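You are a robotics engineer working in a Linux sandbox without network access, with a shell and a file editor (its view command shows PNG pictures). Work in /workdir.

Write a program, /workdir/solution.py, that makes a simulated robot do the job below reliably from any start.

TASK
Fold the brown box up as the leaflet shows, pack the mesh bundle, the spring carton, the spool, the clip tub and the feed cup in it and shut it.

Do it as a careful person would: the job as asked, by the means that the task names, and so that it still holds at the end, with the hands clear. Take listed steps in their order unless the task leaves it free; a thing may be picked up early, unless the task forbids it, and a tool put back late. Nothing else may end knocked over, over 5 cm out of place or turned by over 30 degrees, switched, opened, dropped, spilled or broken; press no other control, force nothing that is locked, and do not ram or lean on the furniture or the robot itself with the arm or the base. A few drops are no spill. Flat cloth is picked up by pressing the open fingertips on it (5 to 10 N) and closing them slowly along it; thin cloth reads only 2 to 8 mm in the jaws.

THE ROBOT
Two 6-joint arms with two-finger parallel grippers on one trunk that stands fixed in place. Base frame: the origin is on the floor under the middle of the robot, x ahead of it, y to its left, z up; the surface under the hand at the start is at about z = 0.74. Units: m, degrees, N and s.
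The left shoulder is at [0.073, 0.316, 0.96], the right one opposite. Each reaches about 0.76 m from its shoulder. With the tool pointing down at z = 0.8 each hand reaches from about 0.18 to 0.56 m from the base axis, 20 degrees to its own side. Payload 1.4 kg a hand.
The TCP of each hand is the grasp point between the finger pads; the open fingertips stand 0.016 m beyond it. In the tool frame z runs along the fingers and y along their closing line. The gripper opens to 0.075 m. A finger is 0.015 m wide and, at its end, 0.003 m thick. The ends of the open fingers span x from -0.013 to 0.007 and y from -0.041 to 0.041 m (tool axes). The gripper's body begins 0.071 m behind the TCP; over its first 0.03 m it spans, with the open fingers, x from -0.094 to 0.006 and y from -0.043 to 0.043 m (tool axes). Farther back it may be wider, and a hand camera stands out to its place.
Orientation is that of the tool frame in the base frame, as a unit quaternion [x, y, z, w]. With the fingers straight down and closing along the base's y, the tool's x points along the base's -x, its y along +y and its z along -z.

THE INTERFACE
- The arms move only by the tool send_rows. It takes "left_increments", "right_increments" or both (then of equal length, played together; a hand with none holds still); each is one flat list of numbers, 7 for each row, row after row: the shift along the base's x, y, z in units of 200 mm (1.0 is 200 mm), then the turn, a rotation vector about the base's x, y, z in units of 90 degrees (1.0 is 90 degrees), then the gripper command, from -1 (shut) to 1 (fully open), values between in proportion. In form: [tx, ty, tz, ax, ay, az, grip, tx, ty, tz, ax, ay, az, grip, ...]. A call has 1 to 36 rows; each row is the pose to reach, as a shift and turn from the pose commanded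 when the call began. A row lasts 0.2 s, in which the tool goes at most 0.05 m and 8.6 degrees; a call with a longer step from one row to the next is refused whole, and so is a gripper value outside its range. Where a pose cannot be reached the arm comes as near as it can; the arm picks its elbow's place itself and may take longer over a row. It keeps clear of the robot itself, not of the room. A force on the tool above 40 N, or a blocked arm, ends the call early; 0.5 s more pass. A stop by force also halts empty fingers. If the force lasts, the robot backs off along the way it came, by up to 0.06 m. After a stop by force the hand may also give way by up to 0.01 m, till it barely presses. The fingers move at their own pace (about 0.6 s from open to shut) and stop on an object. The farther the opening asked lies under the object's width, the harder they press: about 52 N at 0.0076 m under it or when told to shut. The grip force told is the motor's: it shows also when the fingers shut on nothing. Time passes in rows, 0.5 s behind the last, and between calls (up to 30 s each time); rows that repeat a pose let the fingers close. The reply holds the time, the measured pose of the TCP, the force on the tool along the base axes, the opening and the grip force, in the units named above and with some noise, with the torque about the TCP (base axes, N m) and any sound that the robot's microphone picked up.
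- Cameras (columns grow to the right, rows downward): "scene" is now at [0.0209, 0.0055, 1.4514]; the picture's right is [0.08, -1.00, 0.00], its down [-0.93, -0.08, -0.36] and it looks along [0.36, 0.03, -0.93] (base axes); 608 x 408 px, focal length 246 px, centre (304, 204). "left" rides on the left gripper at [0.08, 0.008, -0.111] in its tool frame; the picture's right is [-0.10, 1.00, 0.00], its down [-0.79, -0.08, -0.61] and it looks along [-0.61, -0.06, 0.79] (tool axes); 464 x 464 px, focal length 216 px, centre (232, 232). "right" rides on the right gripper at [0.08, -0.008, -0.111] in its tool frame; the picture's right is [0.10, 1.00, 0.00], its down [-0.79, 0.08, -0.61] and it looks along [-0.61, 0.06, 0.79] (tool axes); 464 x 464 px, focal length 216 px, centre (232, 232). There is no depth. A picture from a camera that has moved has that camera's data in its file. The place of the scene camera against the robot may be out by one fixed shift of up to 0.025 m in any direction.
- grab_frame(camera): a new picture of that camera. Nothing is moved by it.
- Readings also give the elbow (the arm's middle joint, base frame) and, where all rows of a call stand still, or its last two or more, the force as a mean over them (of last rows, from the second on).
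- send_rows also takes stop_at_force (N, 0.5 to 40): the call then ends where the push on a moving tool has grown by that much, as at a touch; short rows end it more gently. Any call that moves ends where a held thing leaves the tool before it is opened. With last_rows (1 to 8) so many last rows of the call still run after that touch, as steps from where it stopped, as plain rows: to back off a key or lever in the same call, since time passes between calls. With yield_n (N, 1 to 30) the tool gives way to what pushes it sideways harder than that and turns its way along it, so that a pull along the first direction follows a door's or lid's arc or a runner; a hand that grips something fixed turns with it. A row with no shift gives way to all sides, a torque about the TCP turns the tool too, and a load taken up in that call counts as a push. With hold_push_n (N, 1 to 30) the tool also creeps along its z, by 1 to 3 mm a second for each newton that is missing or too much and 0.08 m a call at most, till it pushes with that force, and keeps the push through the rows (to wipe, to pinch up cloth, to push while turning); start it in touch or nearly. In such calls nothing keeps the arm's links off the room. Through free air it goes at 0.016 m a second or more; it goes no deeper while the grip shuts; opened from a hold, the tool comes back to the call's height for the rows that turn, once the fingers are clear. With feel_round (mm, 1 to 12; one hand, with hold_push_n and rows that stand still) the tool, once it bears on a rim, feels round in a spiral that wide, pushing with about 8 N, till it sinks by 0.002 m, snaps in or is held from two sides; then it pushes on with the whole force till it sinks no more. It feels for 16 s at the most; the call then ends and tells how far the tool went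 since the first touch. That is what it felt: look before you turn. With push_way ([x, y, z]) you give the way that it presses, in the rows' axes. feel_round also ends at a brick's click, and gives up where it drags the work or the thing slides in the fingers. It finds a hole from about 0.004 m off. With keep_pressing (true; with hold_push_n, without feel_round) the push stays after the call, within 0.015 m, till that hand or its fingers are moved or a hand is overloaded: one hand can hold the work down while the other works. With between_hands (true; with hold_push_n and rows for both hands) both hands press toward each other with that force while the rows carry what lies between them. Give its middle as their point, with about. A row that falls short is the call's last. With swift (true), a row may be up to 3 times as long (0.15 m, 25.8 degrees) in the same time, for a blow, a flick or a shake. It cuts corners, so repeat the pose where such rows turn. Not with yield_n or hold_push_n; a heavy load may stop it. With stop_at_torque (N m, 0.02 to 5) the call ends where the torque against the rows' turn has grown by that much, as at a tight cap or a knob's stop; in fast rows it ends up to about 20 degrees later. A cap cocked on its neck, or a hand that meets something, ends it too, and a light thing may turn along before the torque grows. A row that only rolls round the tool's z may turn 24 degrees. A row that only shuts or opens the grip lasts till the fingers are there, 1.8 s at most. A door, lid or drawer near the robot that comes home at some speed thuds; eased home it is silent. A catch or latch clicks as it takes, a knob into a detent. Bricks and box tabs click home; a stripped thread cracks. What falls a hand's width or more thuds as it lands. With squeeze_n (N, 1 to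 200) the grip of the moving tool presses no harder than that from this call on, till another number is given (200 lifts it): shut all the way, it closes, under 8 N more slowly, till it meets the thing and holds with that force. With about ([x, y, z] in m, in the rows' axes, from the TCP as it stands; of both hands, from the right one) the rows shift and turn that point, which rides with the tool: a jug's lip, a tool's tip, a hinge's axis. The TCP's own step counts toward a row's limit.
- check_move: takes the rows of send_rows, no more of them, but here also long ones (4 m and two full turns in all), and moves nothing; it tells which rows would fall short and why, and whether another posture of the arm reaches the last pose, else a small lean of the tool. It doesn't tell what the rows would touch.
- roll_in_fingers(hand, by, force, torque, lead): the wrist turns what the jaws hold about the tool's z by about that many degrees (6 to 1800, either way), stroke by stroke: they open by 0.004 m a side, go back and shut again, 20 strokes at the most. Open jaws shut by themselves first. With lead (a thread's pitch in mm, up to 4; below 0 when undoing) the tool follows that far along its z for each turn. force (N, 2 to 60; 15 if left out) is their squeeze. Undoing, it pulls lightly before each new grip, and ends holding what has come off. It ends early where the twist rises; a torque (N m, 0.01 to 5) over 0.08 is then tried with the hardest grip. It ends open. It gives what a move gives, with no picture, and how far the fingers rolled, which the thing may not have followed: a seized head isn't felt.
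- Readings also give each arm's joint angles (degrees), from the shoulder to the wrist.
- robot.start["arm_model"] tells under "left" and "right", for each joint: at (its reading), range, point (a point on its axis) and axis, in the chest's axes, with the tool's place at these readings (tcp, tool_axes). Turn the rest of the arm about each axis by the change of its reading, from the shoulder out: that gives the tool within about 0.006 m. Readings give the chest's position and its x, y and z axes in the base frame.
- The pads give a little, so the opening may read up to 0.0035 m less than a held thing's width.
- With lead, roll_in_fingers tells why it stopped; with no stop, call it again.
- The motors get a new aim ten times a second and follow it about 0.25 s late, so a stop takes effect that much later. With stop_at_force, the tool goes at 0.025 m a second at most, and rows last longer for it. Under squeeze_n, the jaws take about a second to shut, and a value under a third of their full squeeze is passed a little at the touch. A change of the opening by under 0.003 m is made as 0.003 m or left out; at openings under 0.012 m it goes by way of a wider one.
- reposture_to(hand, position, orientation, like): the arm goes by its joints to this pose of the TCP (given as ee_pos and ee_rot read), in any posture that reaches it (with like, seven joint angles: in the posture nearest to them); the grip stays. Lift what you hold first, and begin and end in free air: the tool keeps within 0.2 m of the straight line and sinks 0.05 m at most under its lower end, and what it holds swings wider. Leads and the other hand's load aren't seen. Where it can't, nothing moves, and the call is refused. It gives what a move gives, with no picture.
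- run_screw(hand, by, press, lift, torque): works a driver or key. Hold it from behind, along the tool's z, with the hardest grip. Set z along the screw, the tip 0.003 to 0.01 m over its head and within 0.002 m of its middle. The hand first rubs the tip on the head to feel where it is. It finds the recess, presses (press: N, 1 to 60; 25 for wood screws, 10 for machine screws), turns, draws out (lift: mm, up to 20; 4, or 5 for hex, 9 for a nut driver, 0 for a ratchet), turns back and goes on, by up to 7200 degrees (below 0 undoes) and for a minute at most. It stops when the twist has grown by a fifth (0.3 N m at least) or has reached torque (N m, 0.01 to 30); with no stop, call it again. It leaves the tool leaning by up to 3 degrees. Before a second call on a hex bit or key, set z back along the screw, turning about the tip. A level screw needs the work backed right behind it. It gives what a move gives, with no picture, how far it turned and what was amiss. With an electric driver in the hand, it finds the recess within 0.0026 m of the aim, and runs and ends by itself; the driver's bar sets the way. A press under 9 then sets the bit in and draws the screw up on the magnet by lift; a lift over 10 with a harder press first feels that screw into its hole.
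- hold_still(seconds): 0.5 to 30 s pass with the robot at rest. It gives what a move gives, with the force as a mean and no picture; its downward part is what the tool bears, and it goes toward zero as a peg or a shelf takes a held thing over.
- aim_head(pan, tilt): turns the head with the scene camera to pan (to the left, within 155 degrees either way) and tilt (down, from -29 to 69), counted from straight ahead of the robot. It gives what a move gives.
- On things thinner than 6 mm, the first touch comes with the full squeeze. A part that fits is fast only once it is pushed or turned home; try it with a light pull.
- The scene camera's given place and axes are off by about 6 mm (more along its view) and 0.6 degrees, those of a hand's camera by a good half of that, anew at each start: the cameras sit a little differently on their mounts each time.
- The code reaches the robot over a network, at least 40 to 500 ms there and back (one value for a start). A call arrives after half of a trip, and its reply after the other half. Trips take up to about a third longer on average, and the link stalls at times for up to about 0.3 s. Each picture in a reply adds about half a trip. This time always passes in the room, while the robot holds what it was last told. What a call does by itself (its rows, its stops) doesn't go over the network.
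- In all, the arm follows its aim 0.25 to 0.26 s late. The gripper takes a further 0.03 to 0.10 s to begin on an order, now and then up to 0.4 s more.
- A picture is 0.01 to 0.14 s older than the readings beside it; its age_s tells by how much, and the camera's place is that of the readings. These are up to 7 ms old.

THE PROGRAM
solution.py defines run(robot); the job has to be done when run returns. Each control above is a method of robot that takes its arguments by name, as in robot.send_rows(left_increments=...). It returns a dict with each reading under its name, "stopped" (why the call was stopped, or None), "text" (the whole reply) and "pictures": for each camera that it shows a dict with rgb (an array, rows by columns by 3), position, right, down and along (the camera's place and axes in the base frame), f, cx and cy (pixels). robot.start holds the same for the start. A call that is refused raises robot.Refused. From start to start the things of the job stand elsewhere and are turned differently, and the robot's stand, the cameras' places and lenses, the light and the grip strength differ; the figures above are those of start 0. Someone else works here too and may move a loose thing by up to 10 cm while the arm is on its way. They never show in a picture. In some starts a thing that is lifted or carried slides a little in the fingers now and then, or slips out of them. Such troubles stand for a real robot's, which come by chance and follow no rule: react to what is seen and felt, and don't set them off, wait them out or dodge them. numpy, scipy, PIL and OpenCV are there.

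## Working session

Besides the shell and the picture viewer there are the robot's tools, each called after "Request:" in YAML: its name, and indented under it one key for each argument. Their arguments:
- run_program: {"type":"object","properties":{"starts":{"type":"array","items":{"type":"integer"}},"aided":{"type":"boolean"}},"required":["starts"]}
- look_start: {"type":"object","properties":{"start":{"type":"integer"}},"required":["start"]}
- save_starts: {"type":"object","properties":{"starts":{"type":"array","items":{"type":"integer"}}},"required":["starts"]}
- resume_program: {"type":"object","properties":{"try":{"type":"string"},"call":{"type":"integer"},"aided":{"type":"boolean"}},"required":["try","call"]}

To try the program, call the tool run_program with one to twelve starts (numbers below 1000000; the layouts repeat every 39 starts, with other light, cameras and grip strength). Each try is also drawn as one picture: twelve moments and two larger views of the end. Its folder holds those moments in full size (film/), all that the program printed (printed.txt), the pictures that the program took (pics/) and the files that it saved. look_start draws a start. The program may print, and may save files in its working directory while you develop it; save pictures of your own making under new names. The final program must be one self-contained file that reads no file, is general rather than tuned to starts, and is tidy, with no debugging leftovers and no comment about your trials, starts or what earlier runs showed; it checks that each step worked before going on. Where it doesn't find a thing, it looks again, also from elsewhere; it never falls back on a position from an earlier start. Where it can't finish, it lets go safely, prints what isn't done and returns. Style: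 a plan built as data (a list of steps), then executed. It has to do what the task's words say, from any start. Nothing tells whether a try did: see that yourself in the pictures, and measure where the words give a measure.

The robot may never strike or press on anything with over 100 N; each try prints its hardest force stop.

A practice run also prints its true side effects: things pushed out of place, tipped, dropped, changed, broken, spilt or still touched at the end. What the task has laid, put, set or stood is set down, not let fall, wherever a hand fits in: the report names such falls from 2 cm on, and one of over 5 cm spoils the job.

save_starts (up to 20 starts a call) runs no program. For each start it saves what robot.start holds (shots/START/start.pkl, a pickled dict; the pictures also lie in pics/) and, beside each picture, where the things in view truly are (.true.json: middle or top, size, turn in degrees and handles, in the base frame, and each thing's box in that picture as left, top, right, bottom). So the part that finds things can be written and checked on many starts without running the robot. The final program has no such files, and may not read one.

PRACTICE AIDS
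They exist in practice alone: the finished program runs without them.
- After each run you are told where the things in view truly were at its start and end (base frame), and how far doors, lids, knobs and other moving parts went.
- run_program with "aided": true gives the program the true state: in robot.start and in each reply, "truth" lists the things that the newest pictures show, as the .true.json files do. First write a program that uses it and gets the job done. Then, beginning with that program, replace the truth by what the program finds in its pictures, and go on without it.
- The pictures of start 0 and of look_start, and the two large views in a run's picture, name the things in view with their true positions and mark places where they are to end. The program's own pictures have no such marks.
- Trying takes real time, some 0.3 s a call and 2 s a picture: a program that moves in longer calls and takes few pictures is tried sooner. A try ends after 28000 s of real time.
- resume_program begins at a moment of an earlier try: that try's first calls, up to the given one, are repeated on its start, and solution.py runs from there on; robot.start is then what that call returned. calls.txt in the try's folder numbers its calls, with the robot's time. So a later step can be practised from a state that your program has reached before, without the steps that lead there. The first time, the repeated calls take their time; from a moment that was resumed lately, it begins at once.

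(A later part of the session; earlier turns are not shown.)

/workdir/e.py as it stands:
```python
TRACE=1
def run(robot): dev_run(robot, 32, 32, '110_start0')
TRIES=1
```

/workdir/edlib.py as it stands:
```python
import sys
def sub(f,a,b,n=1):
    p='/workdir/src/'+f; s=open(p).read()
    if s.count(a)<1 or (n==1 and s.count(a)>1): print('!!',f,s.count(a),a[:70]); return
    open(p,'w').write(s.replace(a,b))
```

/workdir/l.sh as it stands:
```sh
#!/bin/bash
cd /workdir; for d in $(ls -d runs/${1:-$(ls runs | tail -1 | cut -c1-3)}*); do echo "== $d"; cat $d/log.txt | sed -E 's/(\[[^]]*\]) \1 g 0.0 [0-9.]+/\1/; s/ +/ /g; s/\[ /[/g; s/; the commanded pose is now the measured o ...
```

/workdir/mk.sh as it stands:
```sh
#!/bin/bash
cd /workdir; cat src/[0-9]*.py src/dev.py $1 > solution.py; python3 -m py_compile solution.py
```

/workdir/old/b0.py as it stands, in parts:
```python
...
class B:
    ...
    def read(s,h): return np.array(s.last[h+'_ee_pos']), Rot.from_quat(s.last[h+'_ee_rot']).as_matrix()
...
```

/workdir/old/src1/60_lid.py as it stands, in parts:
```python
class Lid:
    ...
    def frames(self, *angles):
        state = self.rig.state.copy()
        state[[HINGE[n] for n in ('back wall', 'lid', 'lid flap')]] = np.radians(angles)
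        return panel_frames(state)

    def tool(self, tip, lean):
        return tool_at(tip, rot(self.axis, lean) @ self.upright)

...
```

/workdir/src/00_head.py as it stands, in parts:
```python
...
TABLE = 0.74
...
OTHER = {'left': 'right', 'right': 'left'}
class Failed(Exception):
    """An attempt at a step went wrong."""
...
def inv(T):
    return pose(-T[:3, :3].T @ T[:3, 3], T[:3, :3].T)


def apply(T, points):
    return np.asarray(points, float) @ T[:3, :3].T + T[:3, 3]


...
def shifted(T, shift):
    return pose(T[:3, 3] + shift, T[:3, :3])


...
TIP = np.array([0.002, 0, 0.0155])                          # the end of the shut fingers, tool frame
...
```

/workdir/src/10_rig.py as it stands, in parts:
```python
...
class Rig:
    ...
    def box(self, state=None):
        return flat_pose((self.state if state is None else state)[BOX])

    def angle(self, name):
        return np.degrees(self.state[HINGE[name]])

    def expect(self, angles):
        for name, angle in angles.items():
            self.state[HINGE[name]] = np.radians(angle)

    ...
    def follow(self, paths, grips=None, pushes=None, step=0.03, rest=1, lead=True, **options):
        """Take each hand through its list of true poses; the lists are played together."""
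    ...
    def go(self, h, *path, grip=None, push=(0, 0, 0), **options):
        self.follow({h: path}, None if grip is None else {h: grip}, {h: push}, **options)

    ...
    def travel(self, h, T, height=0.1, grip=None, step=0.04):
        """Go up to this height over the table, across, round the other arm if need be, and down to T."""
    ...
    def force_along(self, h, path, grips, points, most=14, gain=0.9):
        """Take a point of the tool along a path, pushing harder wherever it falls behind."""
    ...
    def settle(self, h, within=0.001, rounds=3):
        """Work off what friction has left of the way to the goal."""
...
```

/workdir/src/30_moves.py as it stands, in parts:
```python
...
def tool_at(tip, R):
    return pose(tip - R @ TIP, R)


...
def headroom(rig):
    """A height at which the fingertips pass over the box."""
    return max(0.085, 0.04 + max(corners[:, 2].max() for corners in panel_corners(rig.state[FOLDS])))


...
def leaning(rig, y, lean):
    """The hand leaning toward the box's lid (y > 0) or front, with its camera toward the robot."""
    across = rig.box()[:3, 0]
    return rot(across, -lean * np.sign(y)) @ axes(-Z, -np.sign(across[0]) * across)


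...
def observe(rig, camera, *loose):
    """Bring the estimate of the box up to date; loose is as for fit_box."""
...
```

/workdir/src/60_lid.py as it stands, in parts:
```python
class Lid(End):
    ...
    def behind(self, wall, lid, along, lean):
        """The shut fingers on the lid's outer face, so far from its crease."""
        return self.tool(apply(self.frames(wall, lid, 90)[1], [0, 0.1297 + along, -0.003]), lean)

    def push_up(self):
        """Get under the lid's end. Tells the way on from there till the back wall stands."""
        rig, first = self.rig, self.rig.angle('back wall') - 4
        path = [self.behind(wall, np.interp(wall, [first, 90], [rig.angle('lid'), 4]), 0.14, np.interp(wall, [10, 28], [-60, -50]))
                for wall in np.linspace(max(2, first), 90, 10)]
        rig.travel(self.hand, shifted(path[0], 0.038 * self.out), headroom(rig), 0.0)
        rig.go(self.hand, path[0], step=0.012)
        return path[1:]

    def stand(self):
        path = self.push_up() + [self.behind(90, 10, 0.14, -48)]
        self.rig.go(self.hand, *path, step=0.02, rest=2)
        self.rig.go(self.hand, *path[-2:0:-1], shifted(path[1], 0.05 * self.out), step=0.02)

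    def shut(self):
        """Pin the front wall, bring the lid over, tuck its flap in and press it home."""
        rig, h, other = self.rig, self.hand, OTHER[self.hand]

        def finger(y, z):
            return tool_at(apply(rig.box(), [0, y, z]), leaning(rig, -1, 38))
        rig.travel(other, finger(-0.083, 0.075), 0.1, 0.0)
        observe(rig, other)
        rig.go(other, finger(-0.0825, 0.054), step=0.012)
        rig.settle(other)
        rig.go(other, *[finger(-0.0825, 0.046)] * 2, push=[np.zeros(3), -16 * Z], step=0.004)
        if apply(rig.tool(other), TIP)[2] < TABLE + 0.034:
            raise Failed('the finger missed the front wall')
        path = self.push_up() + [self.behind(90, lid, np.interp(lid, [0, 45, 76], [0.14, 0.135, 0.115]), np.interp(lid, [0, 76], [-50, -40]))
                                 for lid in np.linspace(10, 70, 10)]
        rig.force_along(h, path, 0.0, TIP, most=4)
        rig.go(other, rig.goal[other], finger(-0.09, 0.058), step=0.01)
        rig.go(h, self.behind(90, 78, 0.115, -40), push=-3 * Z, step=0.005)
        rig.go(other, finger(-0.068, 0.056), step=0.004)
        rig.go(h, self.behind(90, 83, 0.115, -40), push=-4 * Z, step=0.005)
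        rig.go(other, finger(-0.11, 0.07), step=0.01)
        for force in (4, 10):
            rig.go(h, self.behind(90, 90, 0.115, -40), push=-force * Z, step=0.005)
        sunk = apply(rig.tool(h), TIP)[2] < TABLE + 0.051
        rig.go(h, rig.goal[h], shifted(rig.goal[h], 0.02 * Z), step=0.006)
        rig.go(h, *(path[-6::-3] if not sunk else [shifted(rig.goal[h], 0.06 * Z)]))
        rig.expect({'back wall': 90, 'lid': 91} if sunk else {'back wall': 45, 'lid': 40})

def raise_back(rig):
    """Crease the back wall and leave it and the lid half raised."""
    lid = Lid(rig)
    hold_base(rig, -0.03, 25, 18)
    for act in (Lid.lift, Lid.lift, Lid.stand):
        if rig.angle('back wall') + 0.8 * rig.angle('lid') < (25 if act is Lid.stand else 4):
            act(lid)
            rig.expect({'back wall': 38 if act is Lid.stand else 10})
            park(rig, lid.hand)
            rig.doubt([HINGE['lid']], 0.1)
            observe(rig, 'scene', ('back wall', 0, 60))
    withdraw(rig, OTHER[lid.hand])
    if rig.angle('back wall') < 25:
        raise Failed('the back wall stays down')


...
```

```bash
cd /workdir; cat src/dev.py; printf "TRACE=1\ndef run(robot): dev_run(robot, 32, 32, '110_start0')\nTRIES=1\n" > e.py; ./mk.sh e.py
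```

```text
import pickle, sys, os, time, glob, traceback
np.set_printoptions(precision=1, suppress=True, linewidth=200)
TRACE = False; RAW = ''; RESCUE = True; DUMP = True
_LOG = open('log.txt', 'w')
def log(*a):
    __import__('builtins').print(*a, file=_LOG, flush=True)
def print(*a):
    log('  PRINT', *a)
def short(k): return ''.join(w[0] for w in k.split()).upper() if k != 'lid flap' else 'FL'
class Counted:
    def __init__(s, robot, n=0): s._r = robot; s.n = n; s.truth = {}; s.start = robot.start; s.Refused = robot.Refused; s.t = 0; s.pics = 0
    def __getattr__(s, k):
        f = getattr(s._r, k)
        def g(**kw):
            s.n += 1; s.pics += k == 'grab_frame'
            r = f(**kw); s.t = r.get('time_s', s.t)
            if 'truth' in r: s.truth = {t['name'].replace('brown box ', ''): t for t in r['truth']}
            extra = [l for l in r['text'].split('\n') if not l.startswith(('left_', 'right_', 'chest', 'head', 'time_s', 'stops so far', 'left joints allow', 'you aimed', 'right joints allow'))]
            if r.get('stopped'): extra.append([int(np.linalg.norm(r[h + '_ft_force'])) for h in HANDS])
            if extra and k != 'grab_frame': log('   !', s.n, k, str(extra).replace('(the readings are from after the stop)', '').replace('the force on the tool passed its limit at', '')[:190], '|', str(r.get('stopped'))[:40])
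            return r
        return g
def save(rig, tag):
    pickle.dump(({k: v for k, v in rig.__dict__.items() if k not in ('arm', 'robot', 'tracker')}, {h: a.__dict__ for h, a in rig.arm.items()}, rig.robot.n), open(f'cp_{tag}.pkl', 'wb'))
def revive(d, arms):
    rig = Rig.__new__(Rig); rig.middle = 0.044; rig.caution = 0.015; rig.__dict__.update(d); rig.arm = {}
    for h in HANDS: rig.arm[h] = Arm.__new__(Arm); rig.arm[h].__dict__.update(arms[h])
    return rig
def load(robot, run, tag):
    d, arms, n = pickle.load(open(sorted(glob.glob(f'/workdir/runs/{run}*/cp_{tag}.pkl'))[-1], 'rb'))
    rig = revive(d, arms); rig.robot = Counted(robot, n)
    return rig
def true_state(T):
    a, b = [], []
    for k in ('front wall', 'back wall', 'left side', 'right side'):
        if k in T: a.append(PANELS[k].crease[:2]); b.append(T[k]['pivot'][:2])
    P = None
    if 'brown box' in T:
        a.append([0, 0]); b.append(T['brown box']['centre'][:2]); a = np.array(a) @ [1, 1j]; b = np.array(b) @ [1, 1j]
        yaw = np.angle(((b - b.mean()) * np.conj(a - a.mean())).sum() + 0.01 * np.exp(1j * np.radians(T['brown box']['yaw'])))
        c = b.mean() - a.mean() * np.exp(1j * yaw); P = np.array([c.real, c.imag, yaw])
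    return P, {k: t['now'] for k, t in T.items() if 'now' in t}
def dump(rig, shot, kind, *args):
    if DUMP: pickle.dump(({k: v for k, v in rig.__dict__.items() if k not in ('arm', 'robot', 'tracker')}, {h: a.__dict__ for h, a in rig.arm.items()},
                     shot.name, shot.picture, *args, rig.robot.truth), open(f'{kind}_{rig.robot.n:04d}.pkl', 'wb'))
_fit = fit_box
def fit_box(rig, shot, loose=(), start=None):
    dump(rig, shot, 'ob' if start is None or not os.path.exists(f'ob_{rig.robot.n:04d}.pkl') else 'oc', loose, start)
    ok = _fit(rig, shot, loose, start); P, ang = true_state(rig.robot.truth); names = [n for n, _, _ in loose]
    off = '' if P is None else ' '.join(f'{v:.0f}' for v in np.r_[(rig.state[BOX] - P)[:2] * 1000]) + f' {(np.degrees(rig.state[32] - P[2]) + 180) % 360 - 180:.1f}'
    rig.told = getattr(rig, 'told', {})
    show = [k for k in HINGE if k in names or k in ang and (abs(ang[k] - rig.angle(k)) > 3.5 or abs(ang[k] - rig.told.get(k, 0)) > 2.5)]
    rig.told.update({k: ang[k] for k in show if k in ang})
    log(f'  {rig.robot.n} {shot.name[0]}', '' if ok else 'NOFIT', *rig.quality, f'({rig.state[30]*1000:.0f} {rig.state[31]*1000:.0f} {np.degrees(rig.state[32]):.0f})', f'e[{off}]',
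        *[f'{short(k)}={rig.angle(k):.0f}' + (f'/{ang[k]:.0f}' if k in ang else '') for k in show])
    if RESCUE:
        for k in ang:
            if abs(ang[k] - rig.angle(k)) > 6: rig.expect({k: ang[k]})
    return ok
_look = Rig.look
def look(rig, name):
    pic = rig.robot.grab_frame(camera=name)['pictures'][name]; shot = Shot(rig, name, pic); shot.picture = pic
    return shot
Rig.look = look
_find = find_thing
def find_thing(rig, shot, thing, centre, reach, floor=0.0):
    p, q = _find(rig, shot, thing, centre, reach, floor)
    if reach > 0.04:
        if reach < 0.2: dump(rig, shot, 'th', thing.name, (centre, reach, floor))
        t = rig.robot.truth.get(thing.name)
        log(f'  {rig.robot.n} {shot.name[0]} {thing.name[:6]} q{q:.2f}', np.round(p[:2] * 1000).astype(int), '' if t is None else f"e{np.round((p[:2] - t['centre'][:2]) * 1000).astype(int)}" + ('' if thing.round else f" {(np.degrees(p[2]) - t['yaw'] + 90) % 180 - 90:.0f}") + (f" tilt {t['tilt']}" if t.get('tilt') else ''))
    return p, q
_table = find_table
def find_table(rig, shot):
    _table(rig, shot); log('  table', round(rig.edge * 1000), round(rig.middle * 1000), np.round(rig.leaflet * 1000).astype(int), round(work_place(rig)[0] * 1000))
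_send = Rig.send
def send(rig, aims, grips, **kw):
    try: _send(rig, aims, grips, **kw)
    finally:
        for h in aims:
            m = twist_to(rig.read[h], aims[h][-1]); a, b = np.linalg.norm(m[:3]) * 1000, np.degrees(np.linalg.norm(m[3:]))
            if a > 122 or b > 23: log(f'   lag {rig.robot.n} {a:.0f} {b:.0f}', np.round(np.linalg.norm(rig.force(h))))
        if TRACE:
            for h in aims: trace(rig, h)
Rig.send = send
def trace(rig, h, tag=''):
    g = rig.width(h); T = inv(rig.box()) @ rig.tool(h); P, ang = true_state(rig.robot.truth)
    a, b = (apply(T, TIP + [0, s * g / 2, 0]) * 1000 for s in (1, -1)); rig.told = getattr(rig, 'told', {})
    new = {k: v for k, v in ang.items() if abs(v - rig.told.get(k, 0)) > 1.5}; rig.told.update(new)
    if P is not None and np.abs((P - getattr(rig, 'P0', 0)) * [1, 1, 0.15]).max() > 0.0015: rig.P0 = P; tag += ' B%.0f,%.0f,%.1f' % (P[0] * 1e3, P[1] * 1e3, np.degrees(P[2]) % 360)
    if rig.push[OTHER[h]].any(): tag += ' H%d' % np.linalg.norm(rig.force(OTHER[h]))
    log('   ', rig.robot.n, tag, h[0], a, *([b] if g > .001 else []), 'g', round(g * 1000, 1), round(rig.reply[h + '_grasp_force']), 'roll', round(np.degrees(np.arcsin(T[2, 1]))), 'F', np.round(rig.box()[:3, :3].T @ rig.force(h)).astype(int), *[f'{short(k)}={v:.0f}' for k, v in new.items()])
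def dev_run(robot, first=0, last=99, run=None):
    rig = load(robot, run, first) if run else Rig(Counted(robot))
    def wrap(k, text, action):
        def f(rig, *a):
            if getattr(rig, 'at_step', -1) != k or k == first and not hasattr(f, 'x'):
                f.x = 1; rig.at_step = k; save(rig, k); log(f'#{k} {text} @{rig.robot.n} t{rig.robot.t:.0f}')
            action(rig, *a)
        return f
    try: execute(rig, [(t, wrap(k, t, act), *a) for k, (t, act, *a) in enumerate(PLAN) if first <= k <= last])
    except Exception: log(traceback.format_exc()[-900:])
    save(rig, last + 1); log(f'#end @{rig.robot.n} t{rig.robot.t:.0f} pics {rig.robot.pics}')
```

Request:
resume_program:
  try: "110_start0"
  call: 786
  aided: true

```text
start 0: the program ran to its end; ended at 1806 s after 41 calls; force stops 0; side effects: none; picture: runs/111_start0/film.png
truly, at the start (base frame, m): brown box middle [0.38, 0.136, 0.741], turned -176.0 degrees; mesh bundle middle [0.323, 0.534, 0.75], turned 56.0 degrees; brown box inside top [0.38, 0.134, 0.743], turned -176.0 degrees; spring carton middle [0.298, -0.258, 0.753], turned 9.0 degrees; spool middle [0.361, 0.371, 0.752], turned 5.0 degrees; clip tub middle [0.489, 0.439, 0.754], turned 139.0 degrees; feed cup middle [0.405, -0.374, 0.755], turned 1.0 degrees; brown box right back ear middle [0.275, 0.021, 0.741], turned to 0.0 degrees (shut 90.0, open 0.0); brown box right lid wing middle [0.291, -0.085, 0.741], turned to 0.0 degrees (shut 90.0, open 0.0); brown box back wall middle [0.387, 0.028, 0.741], turned to -0.0 degrees (shut 90.0, open 0.0); brown box lid middle [0.394, -0.075, 0.741], turned to 0.0 degrees (shut 90.0, open 0.0); brown box right side middle [0.267, 0.128, 0.741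], turned to 0.0 degrees (shut 90.0, open 0.0); brown box lid flap middle [0.401, -0.173, 0.741], turned to 0.0 degrees (shut 90.0, open 0.0); brown box left lid wing middle [0.498, -0.071, 0.741], turned to 0.0 degrees (shut 90.0, open 0.0); brown box left back ear middle [0.5, 0.036, 0.741], turned to 0.0 degrees (shut 90.0, open 0.0); brown box right front ear middle [0.26, 0.238, 0.741], turned to -0.0 degrees (shut 90.0, open 0.0)
truly, at the end (base frame, m): brown box middle [0.329, 0.003, 0.741], turned 179.0 degrees; mesh bundle middle [0.292, -0.033, 0.753], turned -1.0 degrees; brown box inside top [0.329, 0.001, 0.743], turned 179.0 degrees; spring carton middle [0.37, -0.037, 0.756], turned 0.0 degrees; spool middle [0.275, 0.039, 0.755], turned -26.0 degrees; clip tub middle [0.381, 0.035, 0.757], turned 124.0 degrees; feed cup middle [0.328, 0.036, 0.758], turned 29.0 degrees; brown box lid flap middle [0.328, -0.056, 0.943], turned to 45.2 degrees (shut 90.0, open 0.0); brown box lid middle [0.328, -0.09, 0.855], turned to 51.6 degrees (shut 90.0, open 0.0); brown box right lid wing middle [0.24, -0.072, 0.854], turned to 88.4 degrees (shut 90.0, open 0.0); brown box left lid wing middle [0.416, -0.075, 0.854], turned to 87.5 degrees (shut 90.0, open 0.0); brown box wall top middle [0.33, 0.086, 0.785], turned to 77.4 degrees (shut 90.0, open 0.0); brown box right back ear middle [0.26, -0.08, 0.763], turned to 89.4 degrees (shut 90.0, open 0.0); brown box front wall middle [0.33, 0.09, 0.763], turned to 89.5 degrees (shut 90.0, open 0.0); brown box back wall middle [0.327, -0.097, 0.759], turned to 52.5 degrees (shut 90.0, open 0.0); brown box inner wall middle [0.33, 0.083, 0.765], turned to 101.4 degrees (shut 90.0, open 0.0)
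truly, parts that move: brown box right back ear turns from 90 (shut) to 0 (open) degrees: 0 at the start, 0 to 93.6 on the way, 89.4 at the end; brown box right lid wing turns from 90 (shut) to 0 (open) degrees: 0 at the start, 0 to 88.5 on the way, 88.4 at the end; brown box back wall turns from 90 (shut) to 0 (open) degrees: -0 at the start, -0 to 52.5 on the way, 52.5 at the end; brown box lid turns from 90 (shut) to 0 (open) degrees: 0 at the start, -0.1 to 87.4 on the way, 51.6 at the end; brown box right side turns from 90 (shut) to 0 (open) degrees: 0 at the start, 0 to 89.6 on the way, 89.5 at the end; brown box lid flap turns from 90 (shut) to 0 (open) degrees: 0 at the start, 0 to 84.4 on the way, 45.2 at the end; brown box left lid wing turns from 90 (shut) to 0 (open) degrees: 0 at the start, 0 to 87.5 on the way, 87.5 at the end; brown box left back ear turns from 90 (shut) to 0 (open) degrees: 0 at the start, 0 to 93 on the way, 93 at the end
```

```bash
cd /workdir; ./l.sh | cut -c1-220
```

```text
== runs/111_start0
#32 shut the lid @786 t0
 787 B329,3,179.0 l [96.9 -394.3 314.7] [96.4 -319.4 314.4] g 74.9 0 0 F [-3 1 2] FL=84
 788 l [0.7 -83.1 73.7] g 0.0 36 -38 F [-1 1 3]
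 789 l 217 0.86 (334 4 180) e[5 2 1.2] WT=74/78 LBE=98/93
 790 l [0.4 -83.5 52.4] g 0.0 36 -38 F [0 0 2]
 791 l [3.9 -82.7 50.5] g 0.0 35 -38 F [-2 0 -1]
 792 l [3.4 -82.8 50.8] g 0.0 36 -38 F [2 0 -1]
 793 l [0.4 -81.9 54.4] g 0.0 35 -38 F [0 0 -2]
 794 l [2.3 -83.9 44.2] g 0.0 35 -37 F [1 0 18]
 795 H16 r [1.4 282.6 93.6] g 0.0 40 50 F [-1 0 1]
 796 H17 r [1.3 245.5 92.7] g 0.0 40 50 F [-2 2 -1]
 797 H16 r [2. 233.2 109.8] g 0.0 40 50 F [-1 2 -2]
 798 H17 r [0.3 218.7 128.8] g 0.0 40 50 F [-2 2 -1]
 799 H17 r [-1.2 202.5 143.5] g 0.0 40 50 F [-3 3 -1] L=2
 800 H16 r [-1.6 186.1 155.7] g 0.0 40 50 F [-3 2 -1]
 801 H17 r [-0.6 165.1 166.6] g 0.0 40 50 F [0 1 0] L=3
 802 H17 r [1.3 145. 176. ] g 0.0 40 50 F [-3 2 0]
 803 H17 r [0.2 124.3 182.1] g 0.0 40 50 F [-5 3 0] L=5
 804 H17 r [-0.3 103.9 183.2] g 0.0 40 50 F [-4 2 0]
 805 H17 r [-0.6 81.4 184.2] g 0.0 40 50 F [-3 2 0] L=7
 806 H17 r [1.1 66.7 182.9] g 0.0 40 49 F [3 2 0]
 807 H18 r [-1.4 51.7 177.2] g 0.0 40 48 F [1 2 0] L=14
 808 H17 r [-0.1 36.9 172.6] g 0.0 40 47 F [1 3 2] L=20
 809 H16 r [-0.3 22.2 165.6] g 0.0 40 46 F [3 3 1] L=27
 810 H17 r [-0.4 7.6 157.3] g 0.0 40 46 F [-1 2 0] L=34
 811 H18 r [-0.7 -4.2 147.9] g 0.0 40 45 F [4 3 0] L=40
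 812 H17 r [-0.4 -13.9 136.4] g 0.0 40 44 F [4 3 1] L=46
 813 H16 r [-0.8 -18.5 119.2] g 0.0 40 43 F [5 3 1] L=54
 814 H18 r [-1.1 -22.8 104.6] g 0.0 40 42 F [5 3 2] L=60
 815 H17 r [-1.4 -24.7 91.3] g 0.0 40 41 F [3 3 3] L=66
 816 H2 l [1.6 -88.4 57.4] g 0.0 36 -38 F [1 1 -2]
 817 r [-1.6 -22.7 69.3] g 0.0 40 39 F [0 1 3] FL=82 L=77
 818 H5 l [-2.2 -85.2 50.4] g 0.0 35 -35 F [2 -9 3] FL=84
 819 r [-1.3 -22.7 67.9] g 0.0 40 39 F [0 5 11]
 820 H4 l [2.2 -110.4 67.8] g 0.0 35 -38 F [-5 0 -1] L=82 FL=64
 821 r [-1.8 -24.6 50.7] g 0.0 40 39 F [3 4 9] L=86 FL=36
 822 r [-1.4 -24.3 47.1] g 0.0 40 39 F [-1 1 13] FL=15
 823 r [-1.1 -27.7 68.4] g 0.0 40 40 F [0 1 -3] L=80 FL=45
 824 r [-0.3 -27.4 127.5] g 0.0 40 40 F [1 1 -2] L=64
 825 l [93.5 -360.9 316.2] g 0.0 36 0 F [0 2 -2]
 826 r [96.7 369.1 316.1] g 0.0 40 0 F [0 -1 -2] L=52 RBE=89 BW=52
 827 s 465 0.92 (335 6 181) e[6 3 1.8] BW=56/52 L=45/52 FL=85/45 RFE=86/90
 PRINT shut the lid: the lid is not down
 PRINT Not done: shut the lid
#end @827 t1806 pics 2
20:38
```

```bash
cd /workdir; python3 - <<'E'
exec(open('/workdir/edlib.py').read())
s=open('src/60_lid.py').read()
a=s.index('    def push_up(self):'); b=s.index('def raise_back')
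new='''    def push_up(self):
        """Get under the lid's end. Tells the way on from there till the back wall stands, and the lid's fold by then."""
        rig, first, lid = self.rig, self.rig.angle('back wall') - 4, self.rig.angle('lid')
        last = np.clip(4 + 1.5 * lid, 4, 64)
        path = [self.behind(wall, np.interp(wall, [first, 90], [lid, last]), 0.14, np.interp(wall, [10, 28], [-60, -50]))
                for wall in np.linspace(max(2, first), 90, 10)]
        rig.travel(self.hand, shifted(path[0], 0.038 * self.out), headroom(rig), 0.0)
        rig.go(self.hand, path[0], step=0.012)
        return path[1:], last

    def stand(self):
        path = self.push_up()[0] + [self.behind(90, 10, 0.14, -48)]
        self.rig.go(self.hand, *path, step=0.02, rest=2)
        self.rig.go(self.hand, *path[-2:0:-1], shifted(path[1], 0.05 * self.out), step=0.02)

    def over(self, lid):
        """The pose that holds the lid at this fold."""
        return self.behind(90, lid, np.interp(lid, [0, 45, 72], [0.14, 0.135, 0.115]), np.interp(lid, [0, 76], [-50, -40]))

    def fold_held(self):
        """The lid's fold, by where the fingers on it are."""
        _, y, z = apply(inv(self.rig.box()) @ self.rig.tool(self.hand), TIP) - [0, 0.0867, 0.049]
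        return np.degrees(np.arctan2(-y, z))

    def finger(self, y, z):
        """The other hand's shut fingers over the front wall."""
        return tool_at(apply(self.rig.box(), [0, y, z]), leaning(self.rig, -1, 38))

    def pin(self):
        """Hold the box down by the top of its front wall."""
        rig, other = self.rig, OTHER[self.hand]
        rig.travel(other, self.finger(-0.083, 0.075), 0.1, 0.0)
        observe(rig, other)
        rig.go(other, self.finger(-0.0825, 0.054), step=0.012)
        rig.settle(other)
        rig.go(other, *[self.finger(-0.0825, 0.046)] * 2, push=[np.zeros(3), -16 * Z], step=0.004)
        if apply(rig.tool(other), TIP)[2] < TABLE + 0.034:
            raise Failed('the finger missed the front wall')

    def tuck(self):
        """Bend the flap in with the other hand and lower the lid with it. Tells whether the flap went into the box."""
        rig, h, other = self.rig, self.hand, OTHER[self.hand]

        def on_flap(lid, fold, along=0.024):
            _, y, z = apply(inv(rig.box()) @ self.frames(90, lid, fold)[2], [0, 0.2927 + along, -0.002])
            return self.finger(y, max(z, 0.052))
        lid = self.fold_held()
        rig.go(other, rig.goal[other], self.finger(-0.095, 0.062), on_flap(lid, 55, 0.05), on_flap(lid, 25, 0.045),
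               *[on_flap(lid, fold) for fold in (25, 45, 65, 85, 100, 112)], step=0.012)
        for lid, fold, force in ((75, 112, 1.5), (78, 110, 1.5), (81, 106, 2), (83, 103, 2.5)):
            rig.follow({h: [self.over(lid)], other: [on_flap(lid, fold)]}, pushes={h: -force * Z, other: self.out}, step=0.005)
        return self.fold_held() > 80

    def shut(self):
        """Bring the lid over, tuck its flap in and press it home."""
        rig, h, other = self.rig, self.hand, OTHER[self.hand]
        self.pin()
        path, lid = self.push_up()
        path += [self.over(fold) for fold in np.linspace(lid, 70, 2 + int((70 - lid) / 7))[1:]]
        rig.force_along(h, path, 0.0, TIP, most=4)
        tucked = self.tuck()
        rig.go(other, self.finger(-0.11, 0.075), step=0.01)
        if tucked:
            for force in (4, 10):
                rig.go(h, self.over(90), push=-force * Z, step=0.005)
        sunk = self.fold_held() > 87
        rig.go(h, rig.goal[h], shifted(rig.goal[h], 0.02 * Z), step=0.006)
        rig.go(h, *([shifted(rig.goal[h], 0.06 * Z)] if sunk else [self.over(50), self.over(25), self.behind(55, 30, 0.15, -50)]))
        rig.expect({'back wall': 90, 'lid': 91} if sunk else {'back wall': 50, 'lid': 45})


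'''
open('src/60_lid.py','w').write(s[:a]+new+s[b:])
E
./mk.sh e.py
```

```text
(no output)
```

Request:
resume_program:
  try: "110_start0"
  call: 786
  aided: true

```text
start 0: the program ran to its end; ended at 1809 s after 42 calls; force stops 0; side effects: none; picture: runs/112_start0/film.png
truly, at the start (base frame, m): brown box middle [0.38, 0.136, 0.741], turned -176.0 degrees; mesh bundle middle [0.323, 0.534, 0.75], turned 56.0 degrees; brown box inside top [0.38, 0.134, 0.743], turned -176.0 degrees; spring carton middle [0.298, -0.258, 0.753], turned 9.0 degrees; spool middle [0.361, 0.371, 0.752], turned 5.0 degrees; clip tub middle [0.489, 0.439, 0.754], turned 139.0 degrees; feed cup middle [0.405, -0.374, 0.755], turned 1.0 degrees; brown box right back ear middle [0.275, 0.021, 0.741], turned to 0.0 degrees (shut 90.0, open 0.0); brown box right lid wing middle [0.291, -0.085, 0.741], turned to 0.0 degrees (shut 90.0, open 0.0); brown box back wall middle [0.387, 0.028, 0.741], turned to -0.0 degrees (shut 90.0, open 0.0); brown box lid middle [0.394, -0.075, 0.741], turned to 0.0 degrees (shut 90.0, open 0.0); brown box right side middle [0.267, 0.128, 0.741], turned to 0.0 degrees (shut 90.0, open 0.0); brown box lid flap middle [0.401, -0.173, 0.741], turned to 0.0 degrees (shut 90.0, open 0.0); brown box left lid wing middle [0.498, -0.071, 0.741], turned to 0.0 degrees (shut 90.0, open 0.0); brown box left back ear middle [0.5, 0.036, 0.741], turned to 0.0 degrees (shut 90.0, open 0.0); brown box right front ear middle [0.26, 0.238, 0.741], turned to -0.0 degrees (shut 90.0, open 0.0)
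truly, at the end (base frame, m): brown box middle [0.329, 0.003, 0.741], turned 179.0 degrees; mesh bundle middle [0.291, -0.033, 0.753], turned -1.0 degrees; brown box inside top [0.329, 0.001, 0.743], turned 179.0 degrees; spring carton middle [0.37, -0.037, 0.756], turned 0.0 degrees; spool middle [0.275, 0.039, 0.755], turned -26.0 degrees; clip tub middle [0.381, 0.035, 0.757], turned 124.0 degrees; feed cup middle [0.328, 0.035, 0.758], turned 29.0 degrees; brown box lid middle [0.327, -0.083, 0.853], turned to 55.8 degrees (shut 90.0, open 0.0); brown box lid flap middle [0.328, -0.04, 0.924], turned to 89.9 degrees (shut 90.0, open 0.0); brown box right lid wing middle [0.24, -0.065, 0.851], turned to 88.4 degrees (shut 90.0, open 0.0); brown box wall top middle [0.33, 0.087, 0.785], turned to 77.5 degrees (shut 90.0, open 0.0); brown box left lid wing middle [0.415, -0.068, 0.851], turned to 87.5 degrees (shut 90.0, open 0.0); brown box right back ear middle [0.26, -0.08, 0.763], turned to 88.3 degrees (shut 90.0, open 0.0); brown box back wall middle [0.327, -0.097, 0.759], turned to 53.2 degrees (shut 90.0, open 0.0); brown box front wall middle [0.33, 0.09, 0.763], turned to 89.5 degrees (shut 90.0, open 0.0); brown box inner wall middle [0.33, 0.083, 0.765], turned to 101.4 degrees (shut 90.0, open 0.0)
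truly, parts that move: brown box right back ear turns from 90 (shut) to 0 (open) degrees: 0 at the start, 0 to 93.6 on the way, 88.3 at the end; brown box right lid wing turns from 90 (shut) to 0 (open) degrees: 0 at the start, 0 to 88.5 on the way, 88.4 at the end; brown box back wall turns from 90 (shut) to 0 (open) degrees: -0 at the start, -0 to 90.7 on the way, 53.2 at the end; brown box lid turns from 90 (shut) to 0 (open) degrees: 0 at the start, -0.1 to 92.7 on the way, 55.8 at the end; brown box right side turns from 90 (shut) to 0 (open) degrees: 0 at the start, 0 to 89.6 on the way, 89.5 at the end; brown box lid flap turns from 90 (shut) to 0 (open) degrees: 0 at the start, 0 to 107.3 on the way, 89.9 at the end; brown box left lid wing turns from 90 (shut) to 0 (open) degrees: 0 at the start, 0 to 87.5 on the way, 87.5 at the end; brown box left back ear turns from 90 (shut) to 0 (open) degrees: 0 at the start, 0 to 93 on the way, 93 at the end
```

```bash
cd /workdir; ./l.sh | cut -c1-220 | tail -n +26
```

```text
 810 H17 r [-0.4 4.7 155.5] g 0.0 40 45 F [6 3 0] L=35
 811 H18 r [-0.6 -5.8 146.2] g 0.0 40 45 F [4 2 2] L=41
 812 H16 r [-0.6 -13.4 133.7] g 0.0 40 44 F [2 2 2] L=47
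 813 H17 r [-1.5 -18.5 118.9] g 0.0 40 43 F [1 2 3] L=54
 814 H17 r [-1.2 -21.7 103.3] g 0.0 40 41 F [-2 0 2] L=61 BW=91
 815 H16 r [0.1 -21. 88. ] g 0.0 40 40 F [0 1 2] L=67
 816 H2 l [4.6 -73.7 70.2] g 0.0 35 -37 F [2 -2 1] FL=105
 817 H1 r [0.4 -22. 77.3] g 0.0 40 40 F [1 1 2] FL=107 L=76
 817 H2 l [1.6 -72.7 59.9] g 0.0 35 -37 F [0 1 2]
 818 H1 r [0.8 -23.1 71.1] g 0.0 40 39 F [1 1 2] L=79
 818 H2 l [1.9 -73.1 51.7] g 0.0 35 -37 F [0 0 1]
 819 H1 r [-0.4 -24.6 64.9] g 0.0 41 39 F [1 2 2] FL=105 L=82
 819 H2 l [2.3 -75.3 48.3] g 0.0 36 -37 F [1 0 2]
 820 H1 r [-0.3 -25. 61. ] g 0.0 40 39 F [-1 1 3] FL=100 L=84
 820 H3 l [1.7 -77.6 47.8] g 0.0 35 -37 F [0 0 1]
 821 H3 l [4.7 -110.6 72.8] g 0.0 35 -38 F [-3 0 -3] FL=93
 822 r [0.8 -24.1 41.7] g 0.0 40 38 F [-2 0 4] L=92 FL=90
 823 r [0.5 -22.9 39.4] g 0.0 40 38 F [-2 0 10]
 824 r [-1. -27.2 66.5] g 0.0 40 39 F [0 2 -2] L=83
 825 r [-0.8 -27.2 125.6] g 0.0 40 39 F [3 2 -2] L=64
 826 l [93.3 -361.2 316.9] g 0.0 36 0 F [0 2 -3]
 827 r [95.5 368.8 315.6] g 0.0 40 0 F [0 -2 -2] L=56 RBE=88 BW=53
 828 s 436 0.91 (335 6 180) e[7 3 1.4] IW=105/101 BW=53/53 L=56/56 RBE=92/88
 PRINT shut the lid: the lid is not down
 PRINT Not done: shut the lid
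#end @828 t1808 pics 2
20:42
```

```bash
cd /workdir; grep -l "down 18" runs/*/log.txt; f=$(grep -l "down 18" runs/*/log.txt | tail -1); grep -n -E "pre|pushed|in |down|off|heard|click" $f | cut -c1-220 | tail -20; tail -12 runs/112_start0/calls.txt | cut -c1-200
```

```text
runs/090_start25/log.txt
runs/091_start25/log.txt
11:  pre r [ -0.4 -22.3  70.3] [ -0.4 -22.3  70.3] g 0.0 40.7 roll 39.2 F [1 3 4] box 357 114 176.5 BW=91 L=76 RBE=90
12:  pushed l [ -1.3 -72.7  55. ] [ -1.3 -72.7  55. ] g 0.0 42.2 roll -37.6 F [-2 -3 -1] box 357 112 176.4 BW=90 L=77 LF=108 RBE=90
14:  in r [ -0.6 -24.5  55.6] [ -0.6 -24.5  55.6] g 0.0 40.6 roll 38.2 F [-1  1  3] box 357 110 176.3 BW=90 L=84 LF=100 RBE=90
15:  down 4 r [ -0.4 -25.9  41.4] [ -0.4 -25.9  41.4] g 0.0 41.1 roll 38.0 F [2 3 3] box 357 110 176.2 BW=91 L=91 RBE=90
16:  down 10 r [ -0.4 -25.   38.4] [ -0.4 -25.   38.4] g 0.0 41.1 roll 37.5 F [0 3 9] box 357 110 176.2 BW=91 L=92 RBE=90
17:  down 18 r [  1.1 -23.2  35.6] [  1.1 -23.2  35.6] g 0.0 40.9 roll 37.0 F [ 1  2 17] box 357 110 176.2 BW=91 L=92 RBE=90
18:CHECKPOINT down call 616
19:  off r [ -2.3 -26.6  95. ] [ -2.3 -26.6  95. ] g 0.0 40.6 roll 39.0 F [ 0  1 -3] BW=90 L=91 RBE=90
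817 1785.3 s send_rows
818 1786.7 s send_rows
819 1788.2 s send_rows
820 1789.5 s send_rows
821 1791.5 s send_rows
822 1793.3 s send_rows
823 1794.8 s send_rows
824 1797.5 s send_rows
825 1799.0 s send_rows
826 1802.7 s send_rows
827 1808.1 s send_rows
828 1808.5 s grab_frame
```

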